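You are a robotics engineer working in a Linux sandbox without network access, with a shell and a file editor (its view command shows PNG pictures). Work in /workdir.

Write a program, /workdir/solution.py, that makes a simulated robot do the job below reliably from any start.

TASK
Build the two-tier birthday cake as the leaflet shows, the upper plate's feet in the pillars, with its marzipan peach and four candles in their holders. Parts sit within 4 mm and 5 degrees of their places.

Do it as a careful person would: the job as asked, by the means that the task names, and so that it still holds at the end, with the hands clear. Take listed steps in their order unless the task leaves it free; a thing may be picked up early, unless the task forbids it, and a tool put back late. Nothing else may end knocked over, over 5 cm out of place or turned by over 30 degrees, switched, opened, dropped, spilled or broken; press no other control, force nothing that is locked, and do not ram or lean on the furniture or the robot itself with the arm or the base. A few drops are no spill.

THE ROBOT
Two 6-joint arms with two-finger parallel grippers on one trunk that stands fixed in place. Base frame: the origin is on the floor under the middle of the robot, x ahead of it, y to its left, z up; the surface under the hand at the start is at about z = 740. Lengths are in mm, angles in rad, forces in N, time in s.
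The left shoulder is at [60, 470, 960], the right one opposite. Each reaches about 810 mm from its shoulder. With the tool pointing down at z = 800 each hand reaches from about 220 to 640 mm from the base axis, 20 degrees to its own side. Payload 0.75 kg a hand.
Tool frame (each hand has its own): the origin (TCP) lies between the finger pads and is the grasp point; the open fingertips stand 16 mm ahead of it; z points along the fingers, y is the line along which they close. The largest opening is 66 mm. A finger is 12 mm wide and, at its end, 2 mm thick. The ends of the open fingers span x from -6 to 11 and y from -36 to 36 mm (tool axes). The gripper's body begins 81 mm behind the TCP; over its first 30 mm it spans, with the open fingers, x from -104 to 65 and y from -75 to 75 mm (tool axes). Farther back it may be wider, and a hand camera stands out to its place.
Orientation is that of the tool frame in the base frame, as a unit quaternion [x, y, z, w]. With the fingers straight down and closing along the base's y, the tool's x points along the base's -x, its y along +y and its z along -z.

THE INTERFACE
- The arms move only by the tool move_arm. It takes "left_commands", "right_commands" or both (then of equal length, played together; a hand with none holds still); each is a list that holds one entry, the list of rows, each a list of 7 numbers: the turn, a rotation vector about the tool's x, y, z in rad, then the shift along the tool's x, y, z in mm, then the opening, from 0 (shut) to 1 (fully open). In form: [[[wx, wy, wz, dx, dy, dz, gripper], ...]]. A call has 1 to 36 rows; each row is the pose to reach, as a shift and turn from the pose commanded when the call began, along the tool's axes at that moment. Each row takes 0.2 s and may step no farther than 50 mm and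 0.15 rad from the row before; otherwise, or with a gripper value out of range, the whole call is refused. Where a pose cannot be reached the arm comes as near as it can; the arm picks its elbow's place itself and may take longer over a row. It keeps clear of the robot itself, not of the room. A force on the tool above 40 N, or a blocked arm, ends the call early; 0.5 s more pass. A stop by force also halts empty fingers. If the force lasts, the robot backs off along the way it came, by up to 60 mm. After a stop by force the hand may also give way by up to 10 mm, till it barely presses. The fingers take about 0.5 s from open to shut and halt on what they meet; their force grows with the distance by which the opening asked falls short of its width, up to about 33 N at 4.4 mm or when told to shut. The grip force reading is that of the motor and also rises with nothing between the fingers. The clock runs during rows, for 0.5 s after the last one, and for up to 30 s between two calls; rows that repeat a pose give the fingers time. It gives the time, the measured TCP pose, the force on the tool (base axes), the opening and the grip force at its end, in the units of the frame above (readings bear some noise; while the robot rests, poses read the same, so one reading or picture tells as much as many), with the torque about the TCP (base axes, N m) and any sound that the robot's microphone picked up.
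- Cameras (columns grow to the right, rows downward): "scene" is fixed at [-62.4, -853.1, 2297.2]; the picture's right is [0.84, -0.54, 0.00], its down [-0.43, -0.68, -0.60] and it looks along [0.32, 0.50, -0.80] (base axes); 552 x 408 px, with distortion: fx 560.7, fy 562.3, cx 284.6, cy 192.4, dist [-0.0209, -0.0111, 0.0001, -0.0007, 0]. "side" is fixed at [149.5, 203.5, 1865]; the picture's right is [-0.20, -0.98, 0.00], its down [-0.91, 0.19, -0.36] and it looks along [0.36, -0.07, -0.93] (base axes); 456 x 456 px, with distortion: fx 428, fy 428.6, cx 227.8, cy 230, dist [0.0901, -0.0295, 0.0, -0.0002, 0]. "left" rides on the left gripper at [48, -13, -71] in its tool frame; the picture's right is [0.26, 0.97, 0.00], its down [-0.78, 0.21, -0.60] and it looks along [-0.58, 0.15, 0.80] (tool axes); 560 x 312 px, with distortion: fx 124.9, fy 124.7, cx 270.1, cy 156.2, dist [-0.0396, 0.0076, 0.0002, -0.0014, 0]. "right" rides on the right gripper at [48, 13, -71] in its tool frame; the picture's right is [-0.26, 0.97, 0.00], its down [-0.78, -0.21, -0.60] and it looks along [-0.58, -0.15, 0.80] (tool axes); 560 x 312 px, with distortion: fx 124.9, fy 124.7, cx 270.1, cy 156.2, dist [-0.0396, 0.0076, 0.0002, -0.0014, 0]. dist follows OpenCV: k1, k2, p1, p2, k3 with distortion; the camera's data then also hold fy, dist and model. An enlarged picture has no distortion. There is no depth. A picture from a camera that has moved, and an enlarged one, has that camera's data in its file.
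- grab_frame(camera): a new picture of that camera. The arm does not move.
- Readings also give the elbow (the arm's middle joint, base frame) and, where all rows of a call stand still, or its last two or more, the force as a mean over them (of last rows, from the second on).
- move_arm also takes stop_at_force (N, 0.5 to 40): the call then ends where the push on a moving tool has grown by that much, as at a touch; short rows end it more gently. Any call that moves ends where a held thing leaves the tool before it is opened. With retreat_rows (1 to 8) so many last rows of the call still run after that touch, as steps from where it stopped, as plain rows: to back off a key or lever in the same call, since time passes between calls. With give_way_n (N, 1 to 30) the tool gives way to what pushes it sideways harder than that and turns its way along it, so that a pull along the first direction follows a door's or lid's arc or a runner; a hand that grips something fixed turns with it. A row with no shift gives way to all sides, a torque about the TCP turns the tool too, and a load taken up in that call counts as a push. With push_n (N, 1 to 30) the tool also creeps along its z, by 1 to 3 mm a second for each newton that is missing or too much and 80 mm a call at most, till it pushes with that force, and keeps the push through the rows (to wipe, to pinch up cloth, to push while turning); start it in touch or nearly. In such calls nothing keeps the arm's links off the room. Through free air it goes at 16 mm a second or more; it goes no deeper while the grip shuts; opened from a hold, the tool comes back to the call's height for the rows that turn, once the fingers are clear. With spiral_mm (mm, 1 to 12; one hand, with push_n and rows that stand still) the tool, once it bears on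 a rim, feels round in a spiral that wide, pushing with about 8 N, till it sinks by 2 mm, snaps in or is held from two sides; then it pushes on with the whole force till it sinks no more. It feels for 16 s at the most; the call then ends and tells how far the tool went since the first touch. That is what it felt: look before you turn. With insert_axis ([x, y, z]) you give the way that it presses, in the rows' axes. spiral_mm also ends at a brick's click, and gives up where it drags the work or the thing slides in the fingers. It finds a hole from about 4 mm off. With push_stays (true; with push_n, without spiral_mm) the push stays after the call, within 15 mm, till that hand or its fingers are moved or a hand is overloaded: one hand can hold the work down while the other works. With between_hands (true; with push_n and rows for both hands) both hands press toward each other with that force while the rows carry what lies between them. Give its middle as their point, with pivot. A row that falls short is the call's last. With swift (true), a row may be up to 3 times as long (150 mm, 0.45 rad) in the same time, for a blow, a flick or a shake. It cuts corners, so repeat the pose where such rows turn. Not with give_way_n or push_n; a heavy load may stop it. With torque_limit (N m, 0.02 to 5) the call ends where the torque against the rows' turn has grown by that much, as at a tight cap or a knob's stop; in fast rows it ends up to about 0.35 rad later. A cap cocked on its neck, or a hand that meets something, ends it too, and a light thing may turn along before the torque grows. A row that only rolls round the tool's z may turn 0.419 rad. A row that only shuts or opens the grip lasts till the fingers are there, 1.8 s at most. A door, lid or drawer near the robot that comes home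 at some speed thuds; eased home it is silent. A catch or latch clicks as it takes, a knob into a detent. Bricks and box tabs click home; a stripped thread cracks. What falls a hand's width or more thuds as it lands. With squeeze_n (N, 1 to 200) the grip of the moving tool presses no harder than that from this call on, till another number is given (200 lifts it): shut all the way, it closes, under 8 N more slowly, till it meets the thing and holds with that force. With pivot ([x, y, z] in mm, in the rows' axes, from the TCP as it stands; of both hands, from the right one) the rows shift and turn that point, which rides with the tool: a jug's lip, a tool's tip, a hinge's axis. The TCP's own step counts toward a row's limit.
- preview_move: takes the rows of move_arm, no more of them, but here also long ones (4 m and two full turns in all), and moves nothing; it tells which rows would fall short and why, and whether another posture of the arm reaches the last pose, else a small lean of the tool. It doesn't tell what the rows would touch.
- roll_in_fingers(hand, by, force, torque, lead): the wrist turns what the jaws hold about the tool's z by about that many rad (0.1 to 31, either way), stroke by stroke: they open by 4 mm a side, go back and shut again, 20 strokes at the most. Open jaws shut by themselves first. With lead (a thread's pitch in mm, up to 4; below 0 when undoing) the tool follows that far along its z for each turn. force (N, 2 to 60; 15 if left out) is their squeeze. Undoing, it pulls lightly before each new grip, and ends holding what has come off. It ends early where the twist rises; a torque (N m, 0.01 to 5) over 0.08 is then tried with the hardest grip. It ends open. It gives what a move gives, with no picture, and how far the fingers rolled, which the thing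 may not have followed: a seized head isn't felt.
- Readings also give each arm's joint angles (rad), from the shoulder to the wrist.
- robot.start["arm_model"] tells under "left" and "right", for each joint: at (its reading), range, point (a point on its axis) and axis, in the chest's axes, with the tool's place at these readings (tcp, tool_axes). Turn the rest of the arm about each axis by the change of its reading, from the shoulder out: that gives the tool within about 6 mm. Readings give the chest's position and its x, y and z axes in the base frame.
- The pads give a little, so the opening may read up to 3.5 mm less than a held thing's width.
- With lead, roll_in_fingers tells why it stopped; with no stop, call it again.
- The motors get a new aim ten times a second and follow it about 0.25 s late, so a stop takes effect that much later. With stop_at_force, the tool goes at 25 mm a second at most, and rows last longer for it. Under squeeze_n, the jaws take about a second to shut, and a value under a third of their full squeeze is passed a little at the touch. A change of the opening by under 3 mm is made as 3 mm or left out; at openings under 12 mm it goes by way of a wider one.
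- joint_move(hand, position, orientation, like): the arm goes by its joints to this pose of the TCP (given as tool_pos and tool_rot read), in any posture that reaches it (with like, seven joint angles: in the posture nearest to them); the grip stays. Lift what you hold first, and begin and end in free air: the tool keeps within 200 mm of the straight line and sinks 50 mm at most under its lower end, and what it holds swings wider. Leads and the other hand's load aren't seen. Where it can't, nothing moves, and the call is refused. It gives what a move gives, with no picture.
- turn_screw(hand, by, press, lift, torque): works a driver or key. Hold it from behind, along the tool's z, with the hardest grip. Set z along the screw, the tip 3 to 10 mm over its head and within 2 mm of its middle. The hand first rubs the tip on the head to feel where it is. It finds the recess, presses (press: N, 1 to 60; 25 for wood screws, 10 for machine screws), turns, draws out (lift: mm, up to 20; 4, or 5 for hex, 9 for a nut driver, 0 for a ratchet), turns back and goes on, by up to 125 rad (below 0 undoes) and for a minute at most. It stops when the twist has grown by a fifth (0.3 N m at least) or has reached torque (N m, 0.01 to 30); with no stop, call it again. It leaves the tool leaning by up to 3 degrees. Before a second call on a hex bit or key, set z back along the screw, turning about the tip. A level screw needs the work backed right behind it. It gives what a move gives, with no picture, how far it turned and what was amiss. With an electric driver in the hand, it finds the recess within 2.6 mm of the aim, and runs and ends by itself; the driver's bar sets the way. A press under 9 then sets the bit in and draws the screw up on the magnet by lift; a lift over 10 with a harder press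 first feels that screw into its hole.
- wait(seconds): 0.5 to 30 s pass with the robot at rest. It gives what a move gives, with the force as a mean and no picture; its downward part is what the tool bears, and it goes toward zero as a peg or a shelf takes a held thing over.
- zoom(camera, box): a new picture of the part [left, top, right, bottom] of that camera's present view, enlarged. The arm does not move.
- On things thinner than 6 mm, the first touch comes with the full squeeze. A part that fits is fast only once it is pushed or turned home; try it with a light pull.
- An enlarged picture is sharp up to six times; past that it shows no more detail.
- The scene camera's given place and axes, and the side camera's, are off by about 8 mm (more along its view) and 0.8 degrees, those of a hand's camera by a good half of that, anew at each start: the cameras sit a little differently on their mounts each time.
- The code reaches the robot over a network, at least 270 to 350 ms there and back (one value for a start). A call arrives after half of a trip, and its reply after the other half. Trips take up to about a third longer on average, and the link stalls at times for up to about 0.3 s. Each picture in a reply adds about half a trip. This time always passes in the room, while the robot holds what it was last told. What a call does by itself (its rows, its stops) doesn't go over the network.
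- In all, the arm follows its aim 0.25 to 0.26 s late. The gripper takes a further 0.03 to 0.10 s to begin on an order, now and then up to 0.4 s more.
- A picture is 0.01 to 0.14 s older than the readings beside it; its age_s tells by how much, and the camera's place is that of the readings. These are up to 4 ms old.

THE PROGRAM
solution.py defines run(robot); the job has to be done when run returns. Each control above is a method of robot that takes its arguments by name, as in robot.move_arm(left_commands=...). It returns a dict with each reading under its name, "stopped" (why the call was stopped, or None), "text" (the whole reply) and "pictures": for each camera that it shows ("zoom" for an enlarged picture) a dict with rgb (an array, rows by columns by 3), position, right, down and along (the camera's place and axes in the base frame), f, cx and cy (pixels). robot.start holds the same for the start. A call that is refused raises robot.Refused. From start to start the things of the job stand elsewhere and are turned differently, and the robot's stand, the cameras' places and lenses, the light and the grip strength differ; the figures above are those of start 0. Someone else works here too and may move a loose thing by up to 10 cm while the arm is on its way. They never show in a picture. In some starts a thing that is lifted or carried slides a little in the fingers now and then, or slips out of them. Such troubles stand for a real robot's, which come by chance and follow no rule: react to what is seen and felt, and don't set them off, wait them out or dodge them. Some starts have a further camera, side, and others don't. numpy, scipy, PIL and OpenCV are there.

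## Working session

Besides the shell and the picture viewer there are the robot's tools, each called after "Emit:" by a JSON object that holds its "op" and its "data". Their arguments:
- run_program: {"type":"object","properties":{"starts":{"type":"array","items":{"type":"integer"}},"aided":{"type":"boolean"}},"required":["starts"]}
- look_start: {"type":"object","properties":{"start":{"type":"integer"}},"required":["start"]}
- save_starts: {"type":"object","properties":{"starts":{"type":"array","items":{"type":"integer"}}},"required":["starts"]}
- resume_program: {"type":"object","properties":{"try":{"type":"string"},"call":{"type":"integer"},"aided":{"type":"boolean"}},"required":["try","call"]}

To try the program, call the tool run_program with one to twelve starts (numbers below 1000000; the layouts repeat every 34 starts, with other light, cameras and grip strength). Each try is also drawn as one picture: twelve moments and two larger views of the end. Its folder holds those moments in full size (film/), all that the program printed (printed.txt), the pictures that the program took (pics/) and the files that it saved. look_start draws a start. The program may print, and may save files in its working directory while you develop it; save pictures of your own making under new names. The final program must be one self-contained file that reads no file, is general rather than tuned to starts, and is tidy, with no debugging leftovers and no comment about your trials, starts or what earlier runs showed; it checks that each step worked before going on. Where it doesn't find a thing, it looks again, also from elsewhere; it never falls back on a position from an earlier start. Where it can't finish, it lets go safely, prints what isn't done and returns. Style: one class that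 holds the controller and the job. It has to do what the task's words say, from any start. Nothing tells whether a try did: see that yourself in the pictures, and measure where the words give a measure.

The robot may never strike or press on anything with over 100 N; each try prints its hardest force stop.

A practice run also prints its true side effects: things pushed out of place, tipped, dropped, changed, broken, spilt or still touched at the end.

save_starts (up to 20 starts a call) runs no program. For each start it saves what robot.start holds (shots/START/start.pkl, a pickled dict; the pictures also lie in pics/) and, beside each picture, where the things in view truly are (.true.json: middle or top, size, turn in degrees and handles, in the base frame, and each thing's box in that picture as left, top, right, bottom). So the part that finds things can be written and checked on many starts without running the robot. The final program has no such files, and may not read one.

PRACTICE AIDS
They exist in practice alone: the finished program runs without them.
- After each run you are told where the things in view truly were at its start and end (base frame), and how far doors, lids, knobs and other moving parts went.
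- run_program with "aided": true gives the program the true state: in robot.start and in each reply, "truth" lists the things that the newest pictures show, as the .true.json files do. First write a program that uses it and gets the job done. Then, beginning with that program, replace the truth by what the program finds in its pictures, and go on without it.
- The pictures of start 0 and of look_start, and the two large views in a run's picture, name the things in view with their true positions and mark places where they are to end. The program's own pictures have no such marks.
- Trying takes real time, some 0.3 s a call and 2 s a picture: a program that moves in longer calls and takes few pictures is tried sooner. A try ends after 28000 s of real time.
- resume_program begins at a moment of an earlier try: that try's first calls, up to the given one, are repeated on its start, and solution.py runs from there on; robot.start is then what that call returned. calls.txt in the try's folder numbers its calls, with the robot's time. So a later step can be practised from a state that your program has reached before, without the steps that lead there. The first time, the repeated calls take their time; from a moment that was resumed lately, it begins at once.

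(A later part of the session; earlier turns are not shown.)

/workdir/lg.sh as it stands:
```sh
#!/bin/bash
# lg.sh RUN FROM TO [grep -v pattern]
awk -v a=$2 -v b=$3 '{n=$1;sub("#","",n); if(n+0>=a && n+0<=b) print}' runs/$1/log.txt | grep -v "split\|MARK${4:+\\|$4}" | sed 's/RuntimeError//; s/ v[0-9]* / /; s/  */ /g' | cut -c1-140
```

Emit:
{"op": "run_program", "data": {"starts": [149,253,246,157,160,161,162,163,164,165,166,167]}}

```text
start 149: the program ran to its end; ended at 941 s after 646 calls; force stops 0; side effects: none; picture: runs/065_start149/film.png
truly, at the start (base frame, mm): cake pillar middle [533.0, 293.0, 803.0], turned -102.0 degrees; cake pillar middle [523.0, 244.0, 803.0], turned -102.0 degrees; cake pillar middle [582.0, 282.0, 803.0], turned -102.0 degrees; cake pillar middle [572.0, 233.0, 803.0], turned -102.0 degrees; small cake middle [599.0, 428.0, 804.0], turned -91.0 degrees; candle holder middle [643.0, -231.0, 748.0], turned 145.0 degrees; birthday candle middle [569.0, -138.0, 776.0], turned -92.0 degrees; candle holder middle [527.0, -414.0, 748.0], turned 98.0 degrees; birthday candle middle [567.0, -183.0, 776.0], turned -92.0 degrees; candle holder middle [562.0, -422.0, 748.0], turned 116.0 degrees; birthday candle middle [565.0, -228.0, 776.0], turned -92.0 degrees; candle holder middle [457.0, -389.0, 748.0], turned 93.0 degrees; birthday candle middle [564.0, -273.0, 776.0], turned -92.0 degrees; marzipan peach middle [386.0, -246.0, 749.0], turned 137.0 degrees; candle block middle [541.0, -224.0, 753.0], turned -92.0 degrees; large cake middle [579.0, 30.0, 781.0], turned -90.0 degrees
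truly, at the end (base frame, mm): cake pillar middle [533.0, 293.0, 803.0], turned -102.0 degrees; cake pillar middle [523.0, 244.0, 803.0], turned -102.0 degrees; cake pillar middle [582.0, 282.0, 803.0], turned -102.0 degrees; cake pillar middle [572.0, 233.0, 803.0], turned -102.0 degrees; small cake middle [599.0, 428.0, 804.0], turned -91.0 degrees; candle holder middle [643.0, -231.0, 748.0], turned 145.0 degrees; birthday candle middle [569.0, -138.0, 776.0], turned -92.0 degrees; candle holder middle [527.0, -414.0, 748.0], turned 98.0 degrees; birthday candle middle [567.0, -183.0, 776.0], turned -92.0 degrees; candle holder middle [562.0, -422.0, 748.0], turned 116.0 degrees; birthday candle middle [565.0, -228.0, 776.0], turned -92.0 degrees; candle holder middle [457.0, -389.0, 748.0], turned 93.0 degrees; birthday candle middle [564.0, -273.0, 776.0], turned -92.0 degrees; marzipan peach middle [386.0, -246.0, 749.0], turned 137.0 degrees; pillar block middle [552.0, 263.0, 760.0], turned -102.0 degrees; wooden riser middle [599.0, 428.0, 762.0], turned -91.0 degrees
#169 v40 SETBACK RuntimeError('the candle block was not found') ['survey', 'take_stock', 'find_block']
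 #425 v99 SETBACK RuntimeError('no hand can get at the pillar') ['fill', 'fetch', 'shove']
 #451 v105 SETBACK RuntimeError('no hand can get at the pillar') ['fill', 'fetch', 'shove']
 #479 v111 SETBACK RuntimeError('no hand can get at the pillar') ['fill', 'fetch', 'shove']
 #506 v117 SETBACK RuntimeError('no hand can get at the pillar') ['fill', 'fetch', 'shove']
 #535 v123 SETBACK RuntimeError('no hand can get at the pillar') ['fill', 'fetch', 'shove']
 #564 v129 SETBACK RuntimeError('no hand can get at the pillar') ['fill', 'fetch', 'shove']
 #591 v135 SETBACK RuntimeError('no hand can get at the pillar') ['fill', 'fetch', 'shove']
 #620 v141 SETBACK RuntimeError('no hand can get at the pillar') ['fill', 'fetch', 'shove']
 #646 v147 SETBACK RuntimeError('no hand can get at the pillar') ['fill', 'fetch', 'shove']

start 253: the program ran to its end; ended at 1819 s after 1408 calls; force stops 0; side effects: none; picture: runs/065_start253/film.png
truly, at the start (base frame, mm): cake pillar middle [418.0, 304.0, 803.0], turned -83.0 degrees; cake pillar middle [425.0, 255.0, 803.0], turned -83.0 degrees; cake pillar middle [468.0, 311.0, 803.0], turned -83.0 degrees; cake pillar middle [474.0, 261.0, 803.0], turned -83.0 degrees; small cake middle [562.0, 446.0, 804.0], turned -76.0 degrees; candle holder middle [569.0, -248.0, 763.0], turned -39.0 degrees; birthday candle middle [599.0, -98.0, 776.0], turned -73.0 degrees; candle holder middle [573.0, -372.0, 748.0], turned 16.0 degrees; birthday candle middle [612.0, -141.0, 776.0], turned -73.0 degrees; candle holder middle [416.0, -47.0, 748.0], turned 173.0 degrees; birthday candle middle [626.0, -184.0, 776.0], turned -73.0 degrees; candle holder middle [471.0, -81.0, 748.0], turned 16.0 degrees; birthday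 candle middle [639.0, -227.0, 776.0], turned -73.0 degrees; marzipan peach middle [478.0, -277.0, 749.0], turned -79.0 degrees; pillar block middle [446.0, 283.0, 760.0], turned -83.0 degrees; large cake middle [579.0, 80.0, 781.0], turned -90.0 degrees
truly, at the end (base frame, mm): cake pillar middle [537.0, 38.0, 815.0], turned -58.0 degrees; cake pillar middle [537.0, 123.0, 815.0], turned -60.0 degrees; cake pillar middle [622.0, 38.0, 815.0], turned -40.0 degrees; cake pillar middle [621.0, 123.0, 815.0], turned -50.0 degrees; small cake middle [579.0, 81.0, 891.0], turned -89.0 degrees; candle holder middle [548.0, 80.0, 917.0], turned -81.0 degrees; birthday candle middle [548.0, 80.0, 952.0], turned -61.0 degrees; candle holder middle [578.0, 50.0, 917.0], turned 135.0 degrees; birthday candle middle [578.0, 112.0, 952.0], turned -161.0 degrees; candle holder middle [610.0, 82.0, 917.0], turned 112.0 degrees; birthday candle middle [578.0, 50.0, 952.0], turned -12.0 degrees; candle holder middle [578.0, 112.0, 917.0], turned -6.0 degrees; birthday candle middle [610.0, 81.0, 952.0], turned -66.0 degrees; marzipan peach middle [578.0, 81.0, 923.0], turned 64.0 degrees; pillar block middle [447.0, 283.0, 760.0], turned -83.0 degrees; wooden riser middle [563.0, 447.0, 763.0], turned -75.0 degrees
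#820 v135 SETBACK RuntimeError('the holder does not lie as it did') ['fill', 'fetch', 'pick']
 The cake is built.

start 246: the program ran to its end; ended at 1637 s after 1296 calls; force stops 0; side effects: none; picture: runs/065_start246/film.png
truly, at the start (base frame, mm): cake pillar middle [529.0, 338.0, 803.0], turned -89.0 degrees; cake pillar middle [530.0, 288.0, 803.0], turned -89.0 degrees; cake pillar middle [579.0, 339.0, 803.0], turned -89.0 degrees; cake pillar middle [580.0, 289.0, 803.0], turned -89.0 degrees; small cake middle [467.0, 525.0, 804.0], turned -63.0 degrees; candle holder middle [410.0, -55.0, 748.0], turned 70.0 degrees; birthday candle middle [509.0, -63.0, 776.0], turned -90.0 degrees; candle holder middle [350.0, 81.0, 748.0], turned 48.0 degrees; birthday candle middle [509.0, -108.0, 776.0], turned -90.0 degrees; candle holder middle [374.0, -29.0, 748.0], turned -55.0 degrees; birthday candle middle [509.0, -153.0, 776.0], turned -90.0 degrees; candle holder middle [384.0, -136.0, 748.0], turned 5.0 degrees; birthday candle middle [509.0, -198.0, 776.0], turned -90.0 degrees; marzipan peach middle [591.0, -168.0, 749.0], turned 159.0 degrees; candle block middle [484.0, -150.0, 753.0], turned -90.0 degrees; large cake middle [529.0, 130.0, 781.0], turned -90.0 degrees
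truly, at the end (base frame, mm): cake pillar middle [571.0, 172.0, 815.0], turned -79.0 degrees; cake pillar middle [486.0, 172.0, 815.0], turned -113.0 degrees; cake pillar middle [572.0, 87.0, 815.0], turned -95.0 degrees; cake pillar middle [487.0, 88.0, 815.0], turned -121.0 degrees; small cake middle [529.0, 130.0, 891.0], turned -90.0 degrees; candle holder middle [498.0, 130.0, 916.0], turned 105.0 degrees; birthday candle middle [559.0, 130.0, 951.0], turned -166.0 degrees; candle holder middle [528.0, 161.0, 916.0], turned -18.0 degrees; birthday candle middle [529.0, 100.0, 951.0], turned -60.0 degrees; candle holder middle [559.0, 130.0, 916.0], turned -26.0 degrees; birthday candle middle [528.0, 161.0, 951.0], turned 92.0 degrees; candle holder middle [529.0, 100.0, 916.0], turned 172.0 degrees; birthday candle middle [498.0, 130.0, 951.0], turned 2.0 degrees; marzipan peach middle [529.0, 130.0, 922.0], turned 153.0 degrees; wooden riser middle [468.0, 526.0, 763.0], turned -63.0 degrees; pillar block middle [552.0, 314.0, 760.0], turned -88.0 degrees
The cake is built.

start 157: the program ran to its end; ended at 2218 s after 1600 calls; force stops 0; side effects: none; picture: runs/065_start157/film.png
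truly, at the start (base frame, mm): cake pillar middle [447.0, 313.0, 803.0], turned -80.0 degrees; cake pillar middle [456.0, 263.0, 803.0], turned -80.0 degrees; cake pillar middle [497.0, 321.0, 803.0], turned -80.0 degrees; cake pillar middle [505.0, 272.0, 803.0], turned -80.0 degrees; small cake middle [525.0, 452.0, 804.0], turned -96.0 degrees; candle holder middle [435.0, -56.0, 748.0], turned 99.0 degrees; candle holder middle [367.0, -64.0, 748.0], turned 23.0 degrees; birthday candle middle [505.0, -155.0, 776.0], turned -91.0 degrees; candle holder middle [616.0, -142.0, 748.0], turned 119.0 degrees; birthday candle middle [505.0, -200.0, 776.0], turned -91.0 degrees; candle holder middle [577.0, -220.0, 748.0], turned -84.0 degrees; birthday candle middle [504.0, -245.0, 776.0], turned -91.0 degrees; marzipan peach middle [413.0, -139.0, 761.0], turned 176.0 degrees; peach wedge middle [473.0, -760.0, 751.0], turned 4.0 degrees; peach wedge middle [473.0, -815.0, 751.0], turned -6.0 degrees; peach wedge middle [473.0, -705.0, 751.0], turned 0.0 degrees
truly, at the end (base frame, mm): cake pillar middle [487.0, 123.0, 815.0], turned -91.0 degrees; cake pillar middle [571.0, 37.0, 815.0], turned -163.0 degrees; cake pillar middle [487.0, 37.0, 815.0], turned -89.0 degrees; cake pillar middle [572.0, 122.0, 815.0], turned -95.0 degrees; small cake middle [529.0, 79.0, 891.0], turned -90.0 degrees; candle holder middle [530.0, 111.0, 917.0], turned 18.0 degrees; birthday candle middle [560.0, 80.0, 952.0], turned -23.0 degrees; candle holder middle [560.0, 80.0, 917.0], turned -13.0 degrees; birthday candle middle [529.0, 48.0, 952.0], turned -66.0 degrees; candle holder middle [497.0, 80.0, 917.0], turned 116.0 degrees; birthday candle middle [529.0, 111.0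, 952.0], turned -47.0 degrees; candle holder middle [529.0, 49.0, 917.0], turned 157.0 degrees; birthday candle middle [497.0, 80.0, 952.0], turned -160.0 degrees; marzipan peach middle [528.0, 79.0, 923.0], turned 42.0 degrees; pillar block middle [474.0, 294.0, 760.0], turned -81.0 degrees; wooden riser middle [526.0, 452.0, 763.0], turned -95.0 degrees
#551 v104 SETBACK RuntimeError('the plate is not where it should be') ['stack', 'lift_plate', 'draw_plate', 'check_plate']
 #692 v117 SETBACK RuntimeError('the peach slipped out of the right hand') ['fill', 'fetch', 'withdraw', 'glide', 'check_move']
 The cake is built.

start 160: the program ran to its end; ended at 1599 s after 1269 calls; force stops 0; side effects: none; picture: runs/065_start160/film.png
truly, at the start (base frame, mm): cake pillar middle [519.0, 247.0, 803.0], turned -97.0 degrees; cake pillar middle [513.0, 197.0, 803.0], turned -97.0 degrees; cake pillar middle [569.0, 241.0, 803.0], turned -97.0 degrees; cake pillar middle [562.0, 191.0, 803.0], turned -97.0 degrees; small cake middle [632.0, 410.0, 804.0], turned -125.0 degrees; candle holder middle [462.0, -387.0, 747.0], turned 16.0 degrees; birthday candle middle [505.0, -163.0, 776.0], turned -90.0 degrees; candle holder middle [355.0, -209.0, 748.0], turned -114.0 degrees; birthday candle middle [505.0, -208.0, 776.0], turned -90.0 degrees; candle holder middle [568.0, -336.0, 748.0], turned 75.0 degrees; birthday candle middle [504.0, -253.0, 776.0], turned -90.0 degrees; candle holder middle [536.0, -352.0, 748.0], turned 29.0 degrees; birthday candle middle [504.0, -298.0, 776.0], turned -90.0 degrees; marzipan peach middle [527.0, -485.0, 749.0], turned -21.0 degrees; large cake middle [529.0, 30.0, 781.0], turned -90.0 degrees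; pillar block middle [541.0, 219.0, 760.0], turned -97.0 degrees
truly, at the end (base frame, mm): cake pillar middle [486.0, 73.0, 815.0], turned -91.0 degrees; cake pillar middle [571.0, -12.0, 815.0], turned -164.0 degrees; cake pillar middle [486.0, -13.0, 815.0], turned -98.0 degrees; cake pillar middle [571.0, 72.0, 815.0], turned 174.0 degrees; small cake middle [529.0, 30.0, 891.0], turned -179.0 degrees; candle holder middle [529.0, -1.0, 917.0], turned -155.0 degrees; birthday candle middle [560.0, 31.0, 952.0], turned -62.0 degrees; candle holder middle [560.0, 31.0, 917.0], turned -176.0 degrees; birthday candle middle [530.0, -1.0, 952.0], turned -70.0 degrees; candle holder middle [529.0, 61.0, 917.0], turned 23.0 degrees; birthday candle middle [529.0, 61.0, 952.0], turned -52.0 degrees; candle holder middle [497.0, 30.0, 917.0], turned 72.0 degrees; birthday candle middle [497.0, 30.0, 952.0], turned -180.0 degrees; marzipan peach middle [529.0, 31.0, 923.0], turned -60.0 degrees; candle block middle [479.0, -250.0, 753.0], turned -90.0 degrees; pillar block middle [541.0, 222.0, 760.0], turned -99.0 degrees
#533 v106 SETBACK RuntimeError('drill') ['stack', 'lift_plate', 'draw_plate']
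 The cake is built.

start 161: the program ran to its end; ended at 1715 s after 1387 calls; force stops 0; side effects: none; picture: runs/065_start161/film.png
truly, at the start (base frame, mm): cake pillar middle [509.0, 262.0, 803.0], turned -97.0 degrees; cake pillar middle [504.0, 212.0, 803.0], turned -97.0 degrees; cake pillar middle [559.0, 256.0, 803.0], turned -97.0 degrees; cake pillar middle [553.0, 206.0, 803.0], turned -97.0 degrees; small cake middle [629.0, 398.0, 804.0], turned -87.0 degrees; candle holder middle [474.0, -139.0, 748.0], turned -4.0 degrees; birthday candle middle [559.0, -163.0, 776.0], turned -90.0 degrees; candle holder middle [539.0, -126.0, 748.0], turned 101.0 degrees; birthday candle middle [559.0, -208.0, 776.0], turned -90.0 degrees; candle holder middle [420.0, -58.0, 748.0], turned -148.0 degrees; birthday candle middle [559.0, -253.0, 776.0], turned -90.0 degrees; candle holder middle [499.0, -413.0, 748.0], turned -166.0 degrees; birthday candle middle [559.0, -298.0, 776.0], turned -90.0 degrees; marzipan peach middle [705.0, -277.0, 755.0], turned -101.0 degrees; candle block middle [534.0, -250.0, 753.0], turned -90.0 degrees; large cake middle [579.0, 30.0, 781.0], turned -90.0 degrees
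truly, at the end (base frame, mm): cake pillar middle [622.0, 73.0, 815.0], turned -45.0 degrees; cake pillar middle [537.0, -12.0, 815.0], turned -65.0 degrees; cake pillar middle [622.0, -13.0, 815.0], turned -36.0 degrees; cake pillar middle [537.0, 73.0, 815.0], turned -122.0 degrees; small cake middle [580.0, 30.0, 891.0], turned -91.0 degrees; candle holder middle [581.0, 61.0, 917.0], turned -19.0 degrees; birthday candle middle [612.0, 29.0, 952.0], turned -3.0 degrees; candle holder middle [549.0, 30.0, 917.0], turned 69.0 degrees; birthday candle middle [580.0, -2.0, 952.0], turned -66.0 degrees; candle holder middle [612.0, 30.0, 917.0], turned 34.0 degrees; birthday candle middle [581.0, 61.0, 952.0], turned -53.0 degrees; candle holder middle [580.0, -2.0, 917.0], turned -180.0 degrees; birthday candle middle [549.0, 30.0, 952.0], turned -55.0 degrees; marzipan peach middle [580.0, 29.0, 923.0], turned 71.0 degrees; candle block middle [533.0, -251.0, 753.0], turned -90.0 degrees; pillar block middle [531.0, 234.0, 760.0], turned -97.0 degrees
#712 v124 SETBACK RuntimeError('the peach sits askew in the hand') ['fill', 'insert', 'line_up']
 The cake is built.

start 162: the program ran to its end; ended at 1715 s after 1337 calls; force stops 0; side effects: none; picture: runs/065_start162/film.png
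truly, at the start (base frame, mm): cake pillar middle [460.0, 241.0, 803.0], turned -59.0 degrees; cake pillar middle [485.0, 198.0, 803.0], turned -59.0 degrees; cake pillar middle [503.0, 266.0, 803.0], turned -59.0 degrees; cake pillar middle [528.0, 223.0, 803.0], turned -59.0 degrees; small cake middle [561.0, 407.0, 804.0], turned -84.0 degrees; candle holder middle [602.0, -194.0, 748.0], turned -3.0 degrees; birthday candle middle [543.0, -130.0, 776.0], turned -90.0 degrees; candle holder middle [571.0, -283.0, 748.0], turned 1.0 degrees; birthday candle middle [543.0, -175.0, 776.0], turned -90.0 degrees; candle holder middle [415.0, -282.0, 748.0], turned 90.0 degrees; birthday candle middle [542.0, -220.0, 776.0], turned -90.0 degrees; candle holder middle [661.0, -293.0, 748.0], turned 52.0 degrees; birthday candle middle [542.0, -265.0, 776.0], turned -90.0 degrees; marzipan peach middle [413.0, -136.0, 749.0], turned -55.0 degrees; pillar block middle [494.0, 232.0, 760.0], turned -59.0 degrees; large cake middle [579.0, 30.0, 781.0], turned -90.0 degrees
truly, at the end (base frame, mm): cake pillar middle [537.0, -12.0, 815.0], turned -30.0 degrees; cake pillar middle [537.0, 73.0, 815.0], turned -50.0 degrees; cake pillar middle [622.0, -12.0, 815.0], turned -29.0 degrees; cake pillar middle [621.0, 73.0, 815.0], turned -46.0 degrees; small cake middle [580.0, 30.0, 891.0], turned -90.0 degrees; candle holder middle [580.0, -1.0, 917.0], turned 153.0 degrees; birthday candle middle [610.0, 30.0, 952.0], turned -61.0 degrees; candle holder middle [548.0, 30.0, 917.0], turned 67.0 degrees; birthday candle middle [580.0, -1.0, 952.0], turned -72.0 degrees; candle holder middle [610.0, 30.0, 917.0], turned 42.0 degrees; birthday candle middle [580.0, 61.0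, 952.0], turned -42.0 degrees; candle holder middle [580.0, 60.0, 917.0], turned 0.0 degrees; birthday candle middle [549.0, 30.0, 952.0], turned -55.0 degrees; marzipan peach middle [580.0, 30.0, 923.0], turned -175.0 degrees; wooden riser middle [563.0, 407.0, 763.0], turned -84.0 degrees; pillar block middle [492.0, 233.0, 760.0], turned -60.0 degrees
The cake is built.

start 163: the program ran to its end; ended at 1676 s after 1344 calls; force stops 0; side effects: none; picture: runs/065_start163/film.png
truly, at the start (base frame, mm): cake pillar middle [406.0, 277.0, 803.0], turned -109.0 degrees; cake pillar middle [390.0, 230.0, 803.0], turned -109.0 degrees; cake pillar middle [453.0, 261.0, 803.0], turned -109.0 degrees; cake pillar middle [437.0, 213.0, 803.0], turned -109.0 degrees; small cake middle [618.0, 416.0, 804.0], turned -96.0 degrees; candle holder middle [389.0, -102.0, 748.0], turned -60.0 degrees; birthday candle middle [509.0, -163.0, 776.0], turned -90.0 degrees; candle holder middle [560.0, -296.0, 748.0], turned 35.0 degrees; birthday candle middle [509.0, -208.0, 776.0], turned -90.0 degrees; candle holder middle [436.0, -302.0, 763.0], turned -5.0 degrees; birthday candle middle [509.0, -253.0, 776.0], turned -90.0 degrees; candle holder middle [403.0, -268.0, 748.0], turned -8.0 degrees; birthday candle middle [509.0, -298.0, 776.0], turned -90.0 degrees; marzipan peach middle [599.0, -319.0, 749.0], turned 130.0 degrees; pillar block middle [421.0, 245.0, 760.0], turned -109.0 degrees; large cake middle [529.0, 30.0, 781.0], turned -90.0 degrees
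truly, at the end (base frame, mm): cake pillar middle [487.0, -12.0, 815.0], turned -72.0 degrees; cake pillar middle [487.0, 73.0, 815.0], turned -79.0 degrees; cake pillar middle [572.0, 73.0, 815.0], turned -69.0 degrees; cake pillar middle [572.0, -12.0, 815.0], turned 133.0 degrees; small cake middle [530.0, 30.0, 891.0], turned -89.0 degrees; candle holder middle [560.0, 31.0, 917.0], turned -15.0 degrees; birthday candle middle [560.0, 31.0, 952.0], turned -60.0 degrees; candle holder middle [530.0, -1.0, 917.0], turned 144.0 degrees; birthday candle middle [530.0, -1.0, 952.0], turned -70.0 degrees; candle holder middle [498.0, 30.0, 917.0], turned 11.0 degrees; birthday candle middle [530.0, 62.0, 952.0], turned -53.0 degrees; candle holder middle [530.0, 61.0, 917.0], turned -33.0 degrees; birthday candle middle [498.0, 30.0, 952.0], turned 164.0 degrees; marzipan peach middle [529.0, 30.0, 923.0], turned 20.0 degrees; pillar block middle [421.0, 245.0, 760.0], turned -109.0 degrees; candle block middle [483.0, -250.0, 753.0], turned -90.0 degrees
The cake is built.

start 164: the program ran to its end; ended at 1771 s after 1388 calls; force stops 0; side effects: none; picture: runs/065_start164/film.png
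truly, at the start (base frame, mm): cake pillar middle [527.0, 266.0, 803.0], turned -95.0 degrees; cake pillar middle [523.0, 217.0, 803.0], turned -95.0 degrees; cake pillar middle [577.0, 262.0, 803.0], turned -95.0 degrees; cake pillar middle [573.0, 213.0, 803.0], turned -95.0 degrees; small cake middle [632.0, 412.0, 804.0], turned -118.0 degrees; candle holder middle [417.0, -126.0, 748.0], turned 0.0 degrees; birthday candle middle [585.0, -202.0, 776.0], turned -100.0 degrees; candle holder middle [601.0, -112.0, 748.0], turned 102.0 degrees; birthday candle middle [577.0, -246.0, 776.0], turned -100.0 degrees; candle holder middle [655.0, -270.0, 748.0], turned -86.0 degrees; birthday candle middle [569.0, -290.0, 776.0], turned -100.0 degrees; candle holder middle [402.0, -235.0, 748.0], turned 111.0 degrees; birthday candle middle [561.0, -334.0, 776.0], turned -100.0 degrees; marzipan peach middle [472.0, -362.0, 761.0], turned 86.0 degrees; candle block middle [545.0, -283.0, 753.0], turned -100.0 degrees; large cake middle [579.0, 30.0, 781.0], turned -90.0 degrees
truly, at the end (base frame, mm): cake pillar middle [536.0, 73.0, 815.0], turned -94.0 degrees; cake pillar middle [621.0, -12.0, 815.0], turned -118.0 degrees; cake pillar middle [536.0, -12.0, 815.0], turned -92.0 degrees; cake pillar middle [622.0, 72.0, 815.0], turned -156.0 degrees; small cake middle [579.0, 30.0, 891.0], turned -91.0 degrees; candle holder middle [578.0, -2.0, 917.0], turned 177.0 degrees; birthday candle middle [609.0, 30.0, 952.0], turned -38.0 degrees; candle holder middle [548.0, 31.0, 917.0], turned 101.0 degrees; birthday candle middle [578.0, -2.0, 952.0], turned -67.0 degrees; candle holder middle [580.0, 61.0, 917.0], turned 42.0 degrees; birthday candle middle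 [580.0, 61.0, 952.0], turned -43.0 degrees; candle holder middle [609.0, 30.0, 917.0], turned 41.0 degrees; birthday candle middle [548.0, 31.0, 952.0], turned -59.0 degrees; marzipan peach middle [579.0, 30.0, 923.0], turned 162.0 degrees; candle block middle [542.0, -285.0, 753.0], turned -101.0 degrees; pillar block middle [549.0, 240.0, 760.0], turned -95.0 degrees
#562 v104 SETBACK RuntimeError('drill') ['stack', 'lift_plate', 'draw_plate']
 The cake is built.

start 165: the program ran to its end; ended at 1728 s after 1297 calls; force stops 0; side effects: none; picture: runs/065_start165/film.png
truly, at the start (base frame, mm): cake pillar middle [438.0, 316.0, 803.0], turned -108.0 degrees; cake pillar middle [422.0, 268.0, 803.0], turned -108.0 degrees; cake pillar middle [485.0, 300.0, 803.0], turned -108.0 degrees; cake pillar middle [470.0, 253.0, 803.0], turned -108.0 degrees; small cake middle [566.0, 465.0, 804.0], turned -113.0 degrees; candle holder middle [416.0, -358.0, 748.0], turned 127.0 degrees; birthday candle middle [520.0, -157.0, 776.0], turned -89.0 degrees; candle holder middle [465.0, -369.0, 747.0], turned -71.0 degrees; birthday candle middle [520.0, -202.0, 776.0], turned -89.0 degrees; candle holder middle [366.0, 28.0, 748.0], turned 70.0 degrees; birthday candle middle [521.0, -247.0, 776.0], turned -89.0 degrees; candle holder middle [384.0, -303.0, 748.0], turned -47.0 degrees; birthday candle middle [521.0, -292.0, 776.0], turned -89.0 degrees; marzipan peach middle [598.0, -393.0, 749.0], turned 129.0 degrees; pillar block middle [454.0, 284.0, 760.0], turned -108.0 degrees; candle block middle [496.0, -245.0, 753.0], turned -89.0 degrees
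truly, at the end (base frame, mm): cake pillar middle [487.0, 37.0, 815.0], turned -101.0 degrees; cake pillar middle [486.0, 122.0, 815.0], turned -179.0 degrees; cake pillar middle [571.0, 122.0, 815.0], turned -60.0 degrees; cake pillar middle [572.0, 37.0, 815.0], turned 179.0 degrees; small cake middle [530.0, 79.0, 891.0], turned -90.0 degrees; candle holder middle [530.0, 48.0, 917.0], turned 156.0 degrees; birthday candle middle [561.0, 79.0, 952.0], turned -14.0 degrees; candle holder middle [499.0, 78.0, 917.0], turned 140.0 degrees; birthday candle middle [531.0, 48.0, 952.0], turned -58.0 degrees; candle holder middle [530.0, 110.0, 917.0], turned -12.0 degrees; birthday candle middle [530.0, 110.0, 952.0], turned -47.0 degrees; candle holder middle [561.0, 79.0, 917.0], turned 38.0 degrees; birthday candle middle [499.0, 78.0, 952.0], turned -52.0 degrees; marzipan peach middle [530.0, 78.0, 923.0], turned 123.0 degrees; pillar block middle [453.0, 285.0, 760.0], turned -108.0 degrees; candle block middle [493.0, -246.0, 753.0], turned -90.0 degrees
The cake is built.

start 166: the program ran to its end; ended at 1871 s after 1385 calls; force stops 0; side effects: none; picture: runs/065_start166/film.png
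truly, at the start (base frame, mm): cake pillar middle [416.0, 248.0, 803.0], turned -69.0 degrees; cake pillar middle [434.0, 201.0, 803.0], turned -69.0 degrees; cake pillar middle [463.0, 266.0, 803.0], turned -69.0 degrees; cake pillar middle [481.0, 219.0, 803.0], turned -69.0 degrees; small cake middle [617.0, 359.0, 804.0], turned -92.0 degrees; candle holder middle [467.0, -424.0, 748.0], turned -29.0 degrees; birthday candle middle [525.0, -153.0, 776.0], turned -89.0 degrees; candle holder middle [501.0, -393.0, 748.0], turned -16.0 degrees; birthday candle middle [526.0, -198.0, 776.0], turned -89.0 degrees; candle holder middle [398.0, -336.0, 748.0], turned -70.0 degrees; birthday candle middle [527.0, -243.0, 776.0], turned -89.0 degrees; candle holder middle [438.0, -329.0, 747.0], turned -87.0 degrees; birthday candle middle [528.0, -288.0, 776.0], turned -89.0 degrees; marzipan peach middle [623.0, -55.0, 749.0], turned 88.0 degrees; candle block middle [502.0, -241.0, 753.0], turned -89.0 degrees; pillar block middle [448.0, 234.0, 760.0], turned -69.0 degrees
truly, at the end (base frame, mm): cake pillar middle [571.0, 72.0, 815.0], turned -21.0 degrees; cake pillar middle [486.0, -12.0, 815.0], turned -46.0 degrees; cake pillar middle [571.0, -13.0, 815.0], turned -13.0 degrees; cake pillar middle [487.0, 73.0, 815.0], turned -63.0 degrees; small cake middle [529.0, 31.0, 891.0], turned -91.0 degrees; candle holder middle [560.0, 30.0, 917.0], turned 19.0 degrees; birthday candle middle [560.0, 29.0, 951.0], turned -66.0 degrees; candle holder middle [528.0, 0.0, 917.0], turned -179.0 degrees; birthday candle middle [528.0, -1.0, 951.0], turned -69.0 degrees; candle holder middle [530.0, 61.0, 917.0], turned 15.0 degrees; birthday candle middle [530.0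, 61.0, 951.0], turned -49.0 degrees; candle holder middle [498.0, 30.0, 917.0], turned 71.0 degrees; birthday candle middle [498.0, 31.0, 951.0], turned -67.0 degrees; marzipan peach middle [529.0, 31.0, 922.0], turned -74.0 degrees; pillar block middle [446.0, 235.0, 760.0], turned -68.0 degrees; candle block middle [501.0, -241.0, 753.0], turned -89.0 degrees
The cake is built.

start 167: the program ran to its end; ended at 1986 s after 1531 calls; force stops 0; side effects: none; picture: runs/065_start167/film.png
truly, at the start (base frame, mm): cake pillar middle [513.0, 357.0, 803.0], turned -70.0 degrees; cake pillar middle [530.0, 310.0, 803.0], turned -70.0 degrees; cake pillar middle [560.0, 374.0, 803.0], turned -70.0 degrees; cake pillar middle [577.0, 328.0, 803.0], turned -70.0 degrees; small cake middle [581.0, 515.0, 804.0], turned -94.0 degrees; candle holder middle [597.0, -32.0, 748.0], turned -94.0 degrees; birthday candle middle [495.0, -81.0, 776.0], turned -98.0 degrees; candle holder middle [392.0, 125.0, 748.0], turned -17.0 degrees; birthday candle middle [489.0, -126.0, 776.0], turned -98.0 degrees; candle holder middle [562.0, -38.0, 748.0], turned -17.0 degrees; birthday candle middle [483.0, -170.0, 776.0], turned -98.0 degrees; candle holder middle [417.0, -45.0, 748.0], turned -152.0 degrees; birthday candle middle [477.0, -215.0, 776.0], turned -98.0 degrees; marzipan peach middle [661.0, -175.0, 761.0], turned -3.0 degrees; candle block middle [459.0, -164.0, 753.0], turned -98.0 degrees; large cake middle [529.0, 130.0, 781.0], turned -90.0 degrees
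truly, at the end (base frame, mm): cake pillar middle [572.0, 173.0, 815.0], turned -74.0 degrees; cake pillar middle [486.0, 88.0, 815.0], turned -89.0 degrees; cake pillar middle [572.0, 88.0, 815.0], turned -90.0 degrees; cake pillar middle [486.0, 172.0, 815.0], turned -120.0 degrees; small cake middle [530.0, 131.0, 891.0], turned -90.0 degrees; candle holder middle [499.0, 131.0, 917.0], turned 173.0 degrees; birthday candle middle [561.0, 131.0, 952.0], turned -158.0 degrees; candle holder middle [561.0, 131.0, 917.0], turned -31.0 degrees; birthday candle middle [530.0, 100.0, 952.0], turned -28.0 degrees; candle holder middle [530.0, 162.0, 917.0], turned -40.0 degrees; birthday candle middle [530.0, 162.0, 952.0], turned -90.0 degrees; candle holder middle [530.0, 101.0, 917.0], turned 174.0 degrees; birthday candle middle [499.0, 132.0, 952.0], turned -85.0 degrees; marzipan peach middle [529.0, 131.0, 923.0], turned 116.0 degrees; pillar block middle [546.0, 342.0, 760.0], turned -69.0 degrees; wooden riser middle [582.0, 515.0, 763.0], turned -94.0 degrees
#708 v119 SETBACK RuntimeError('the peach sits askew in the hand') ['fill', 'insert', 'line_up']
 The cake is built.
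```

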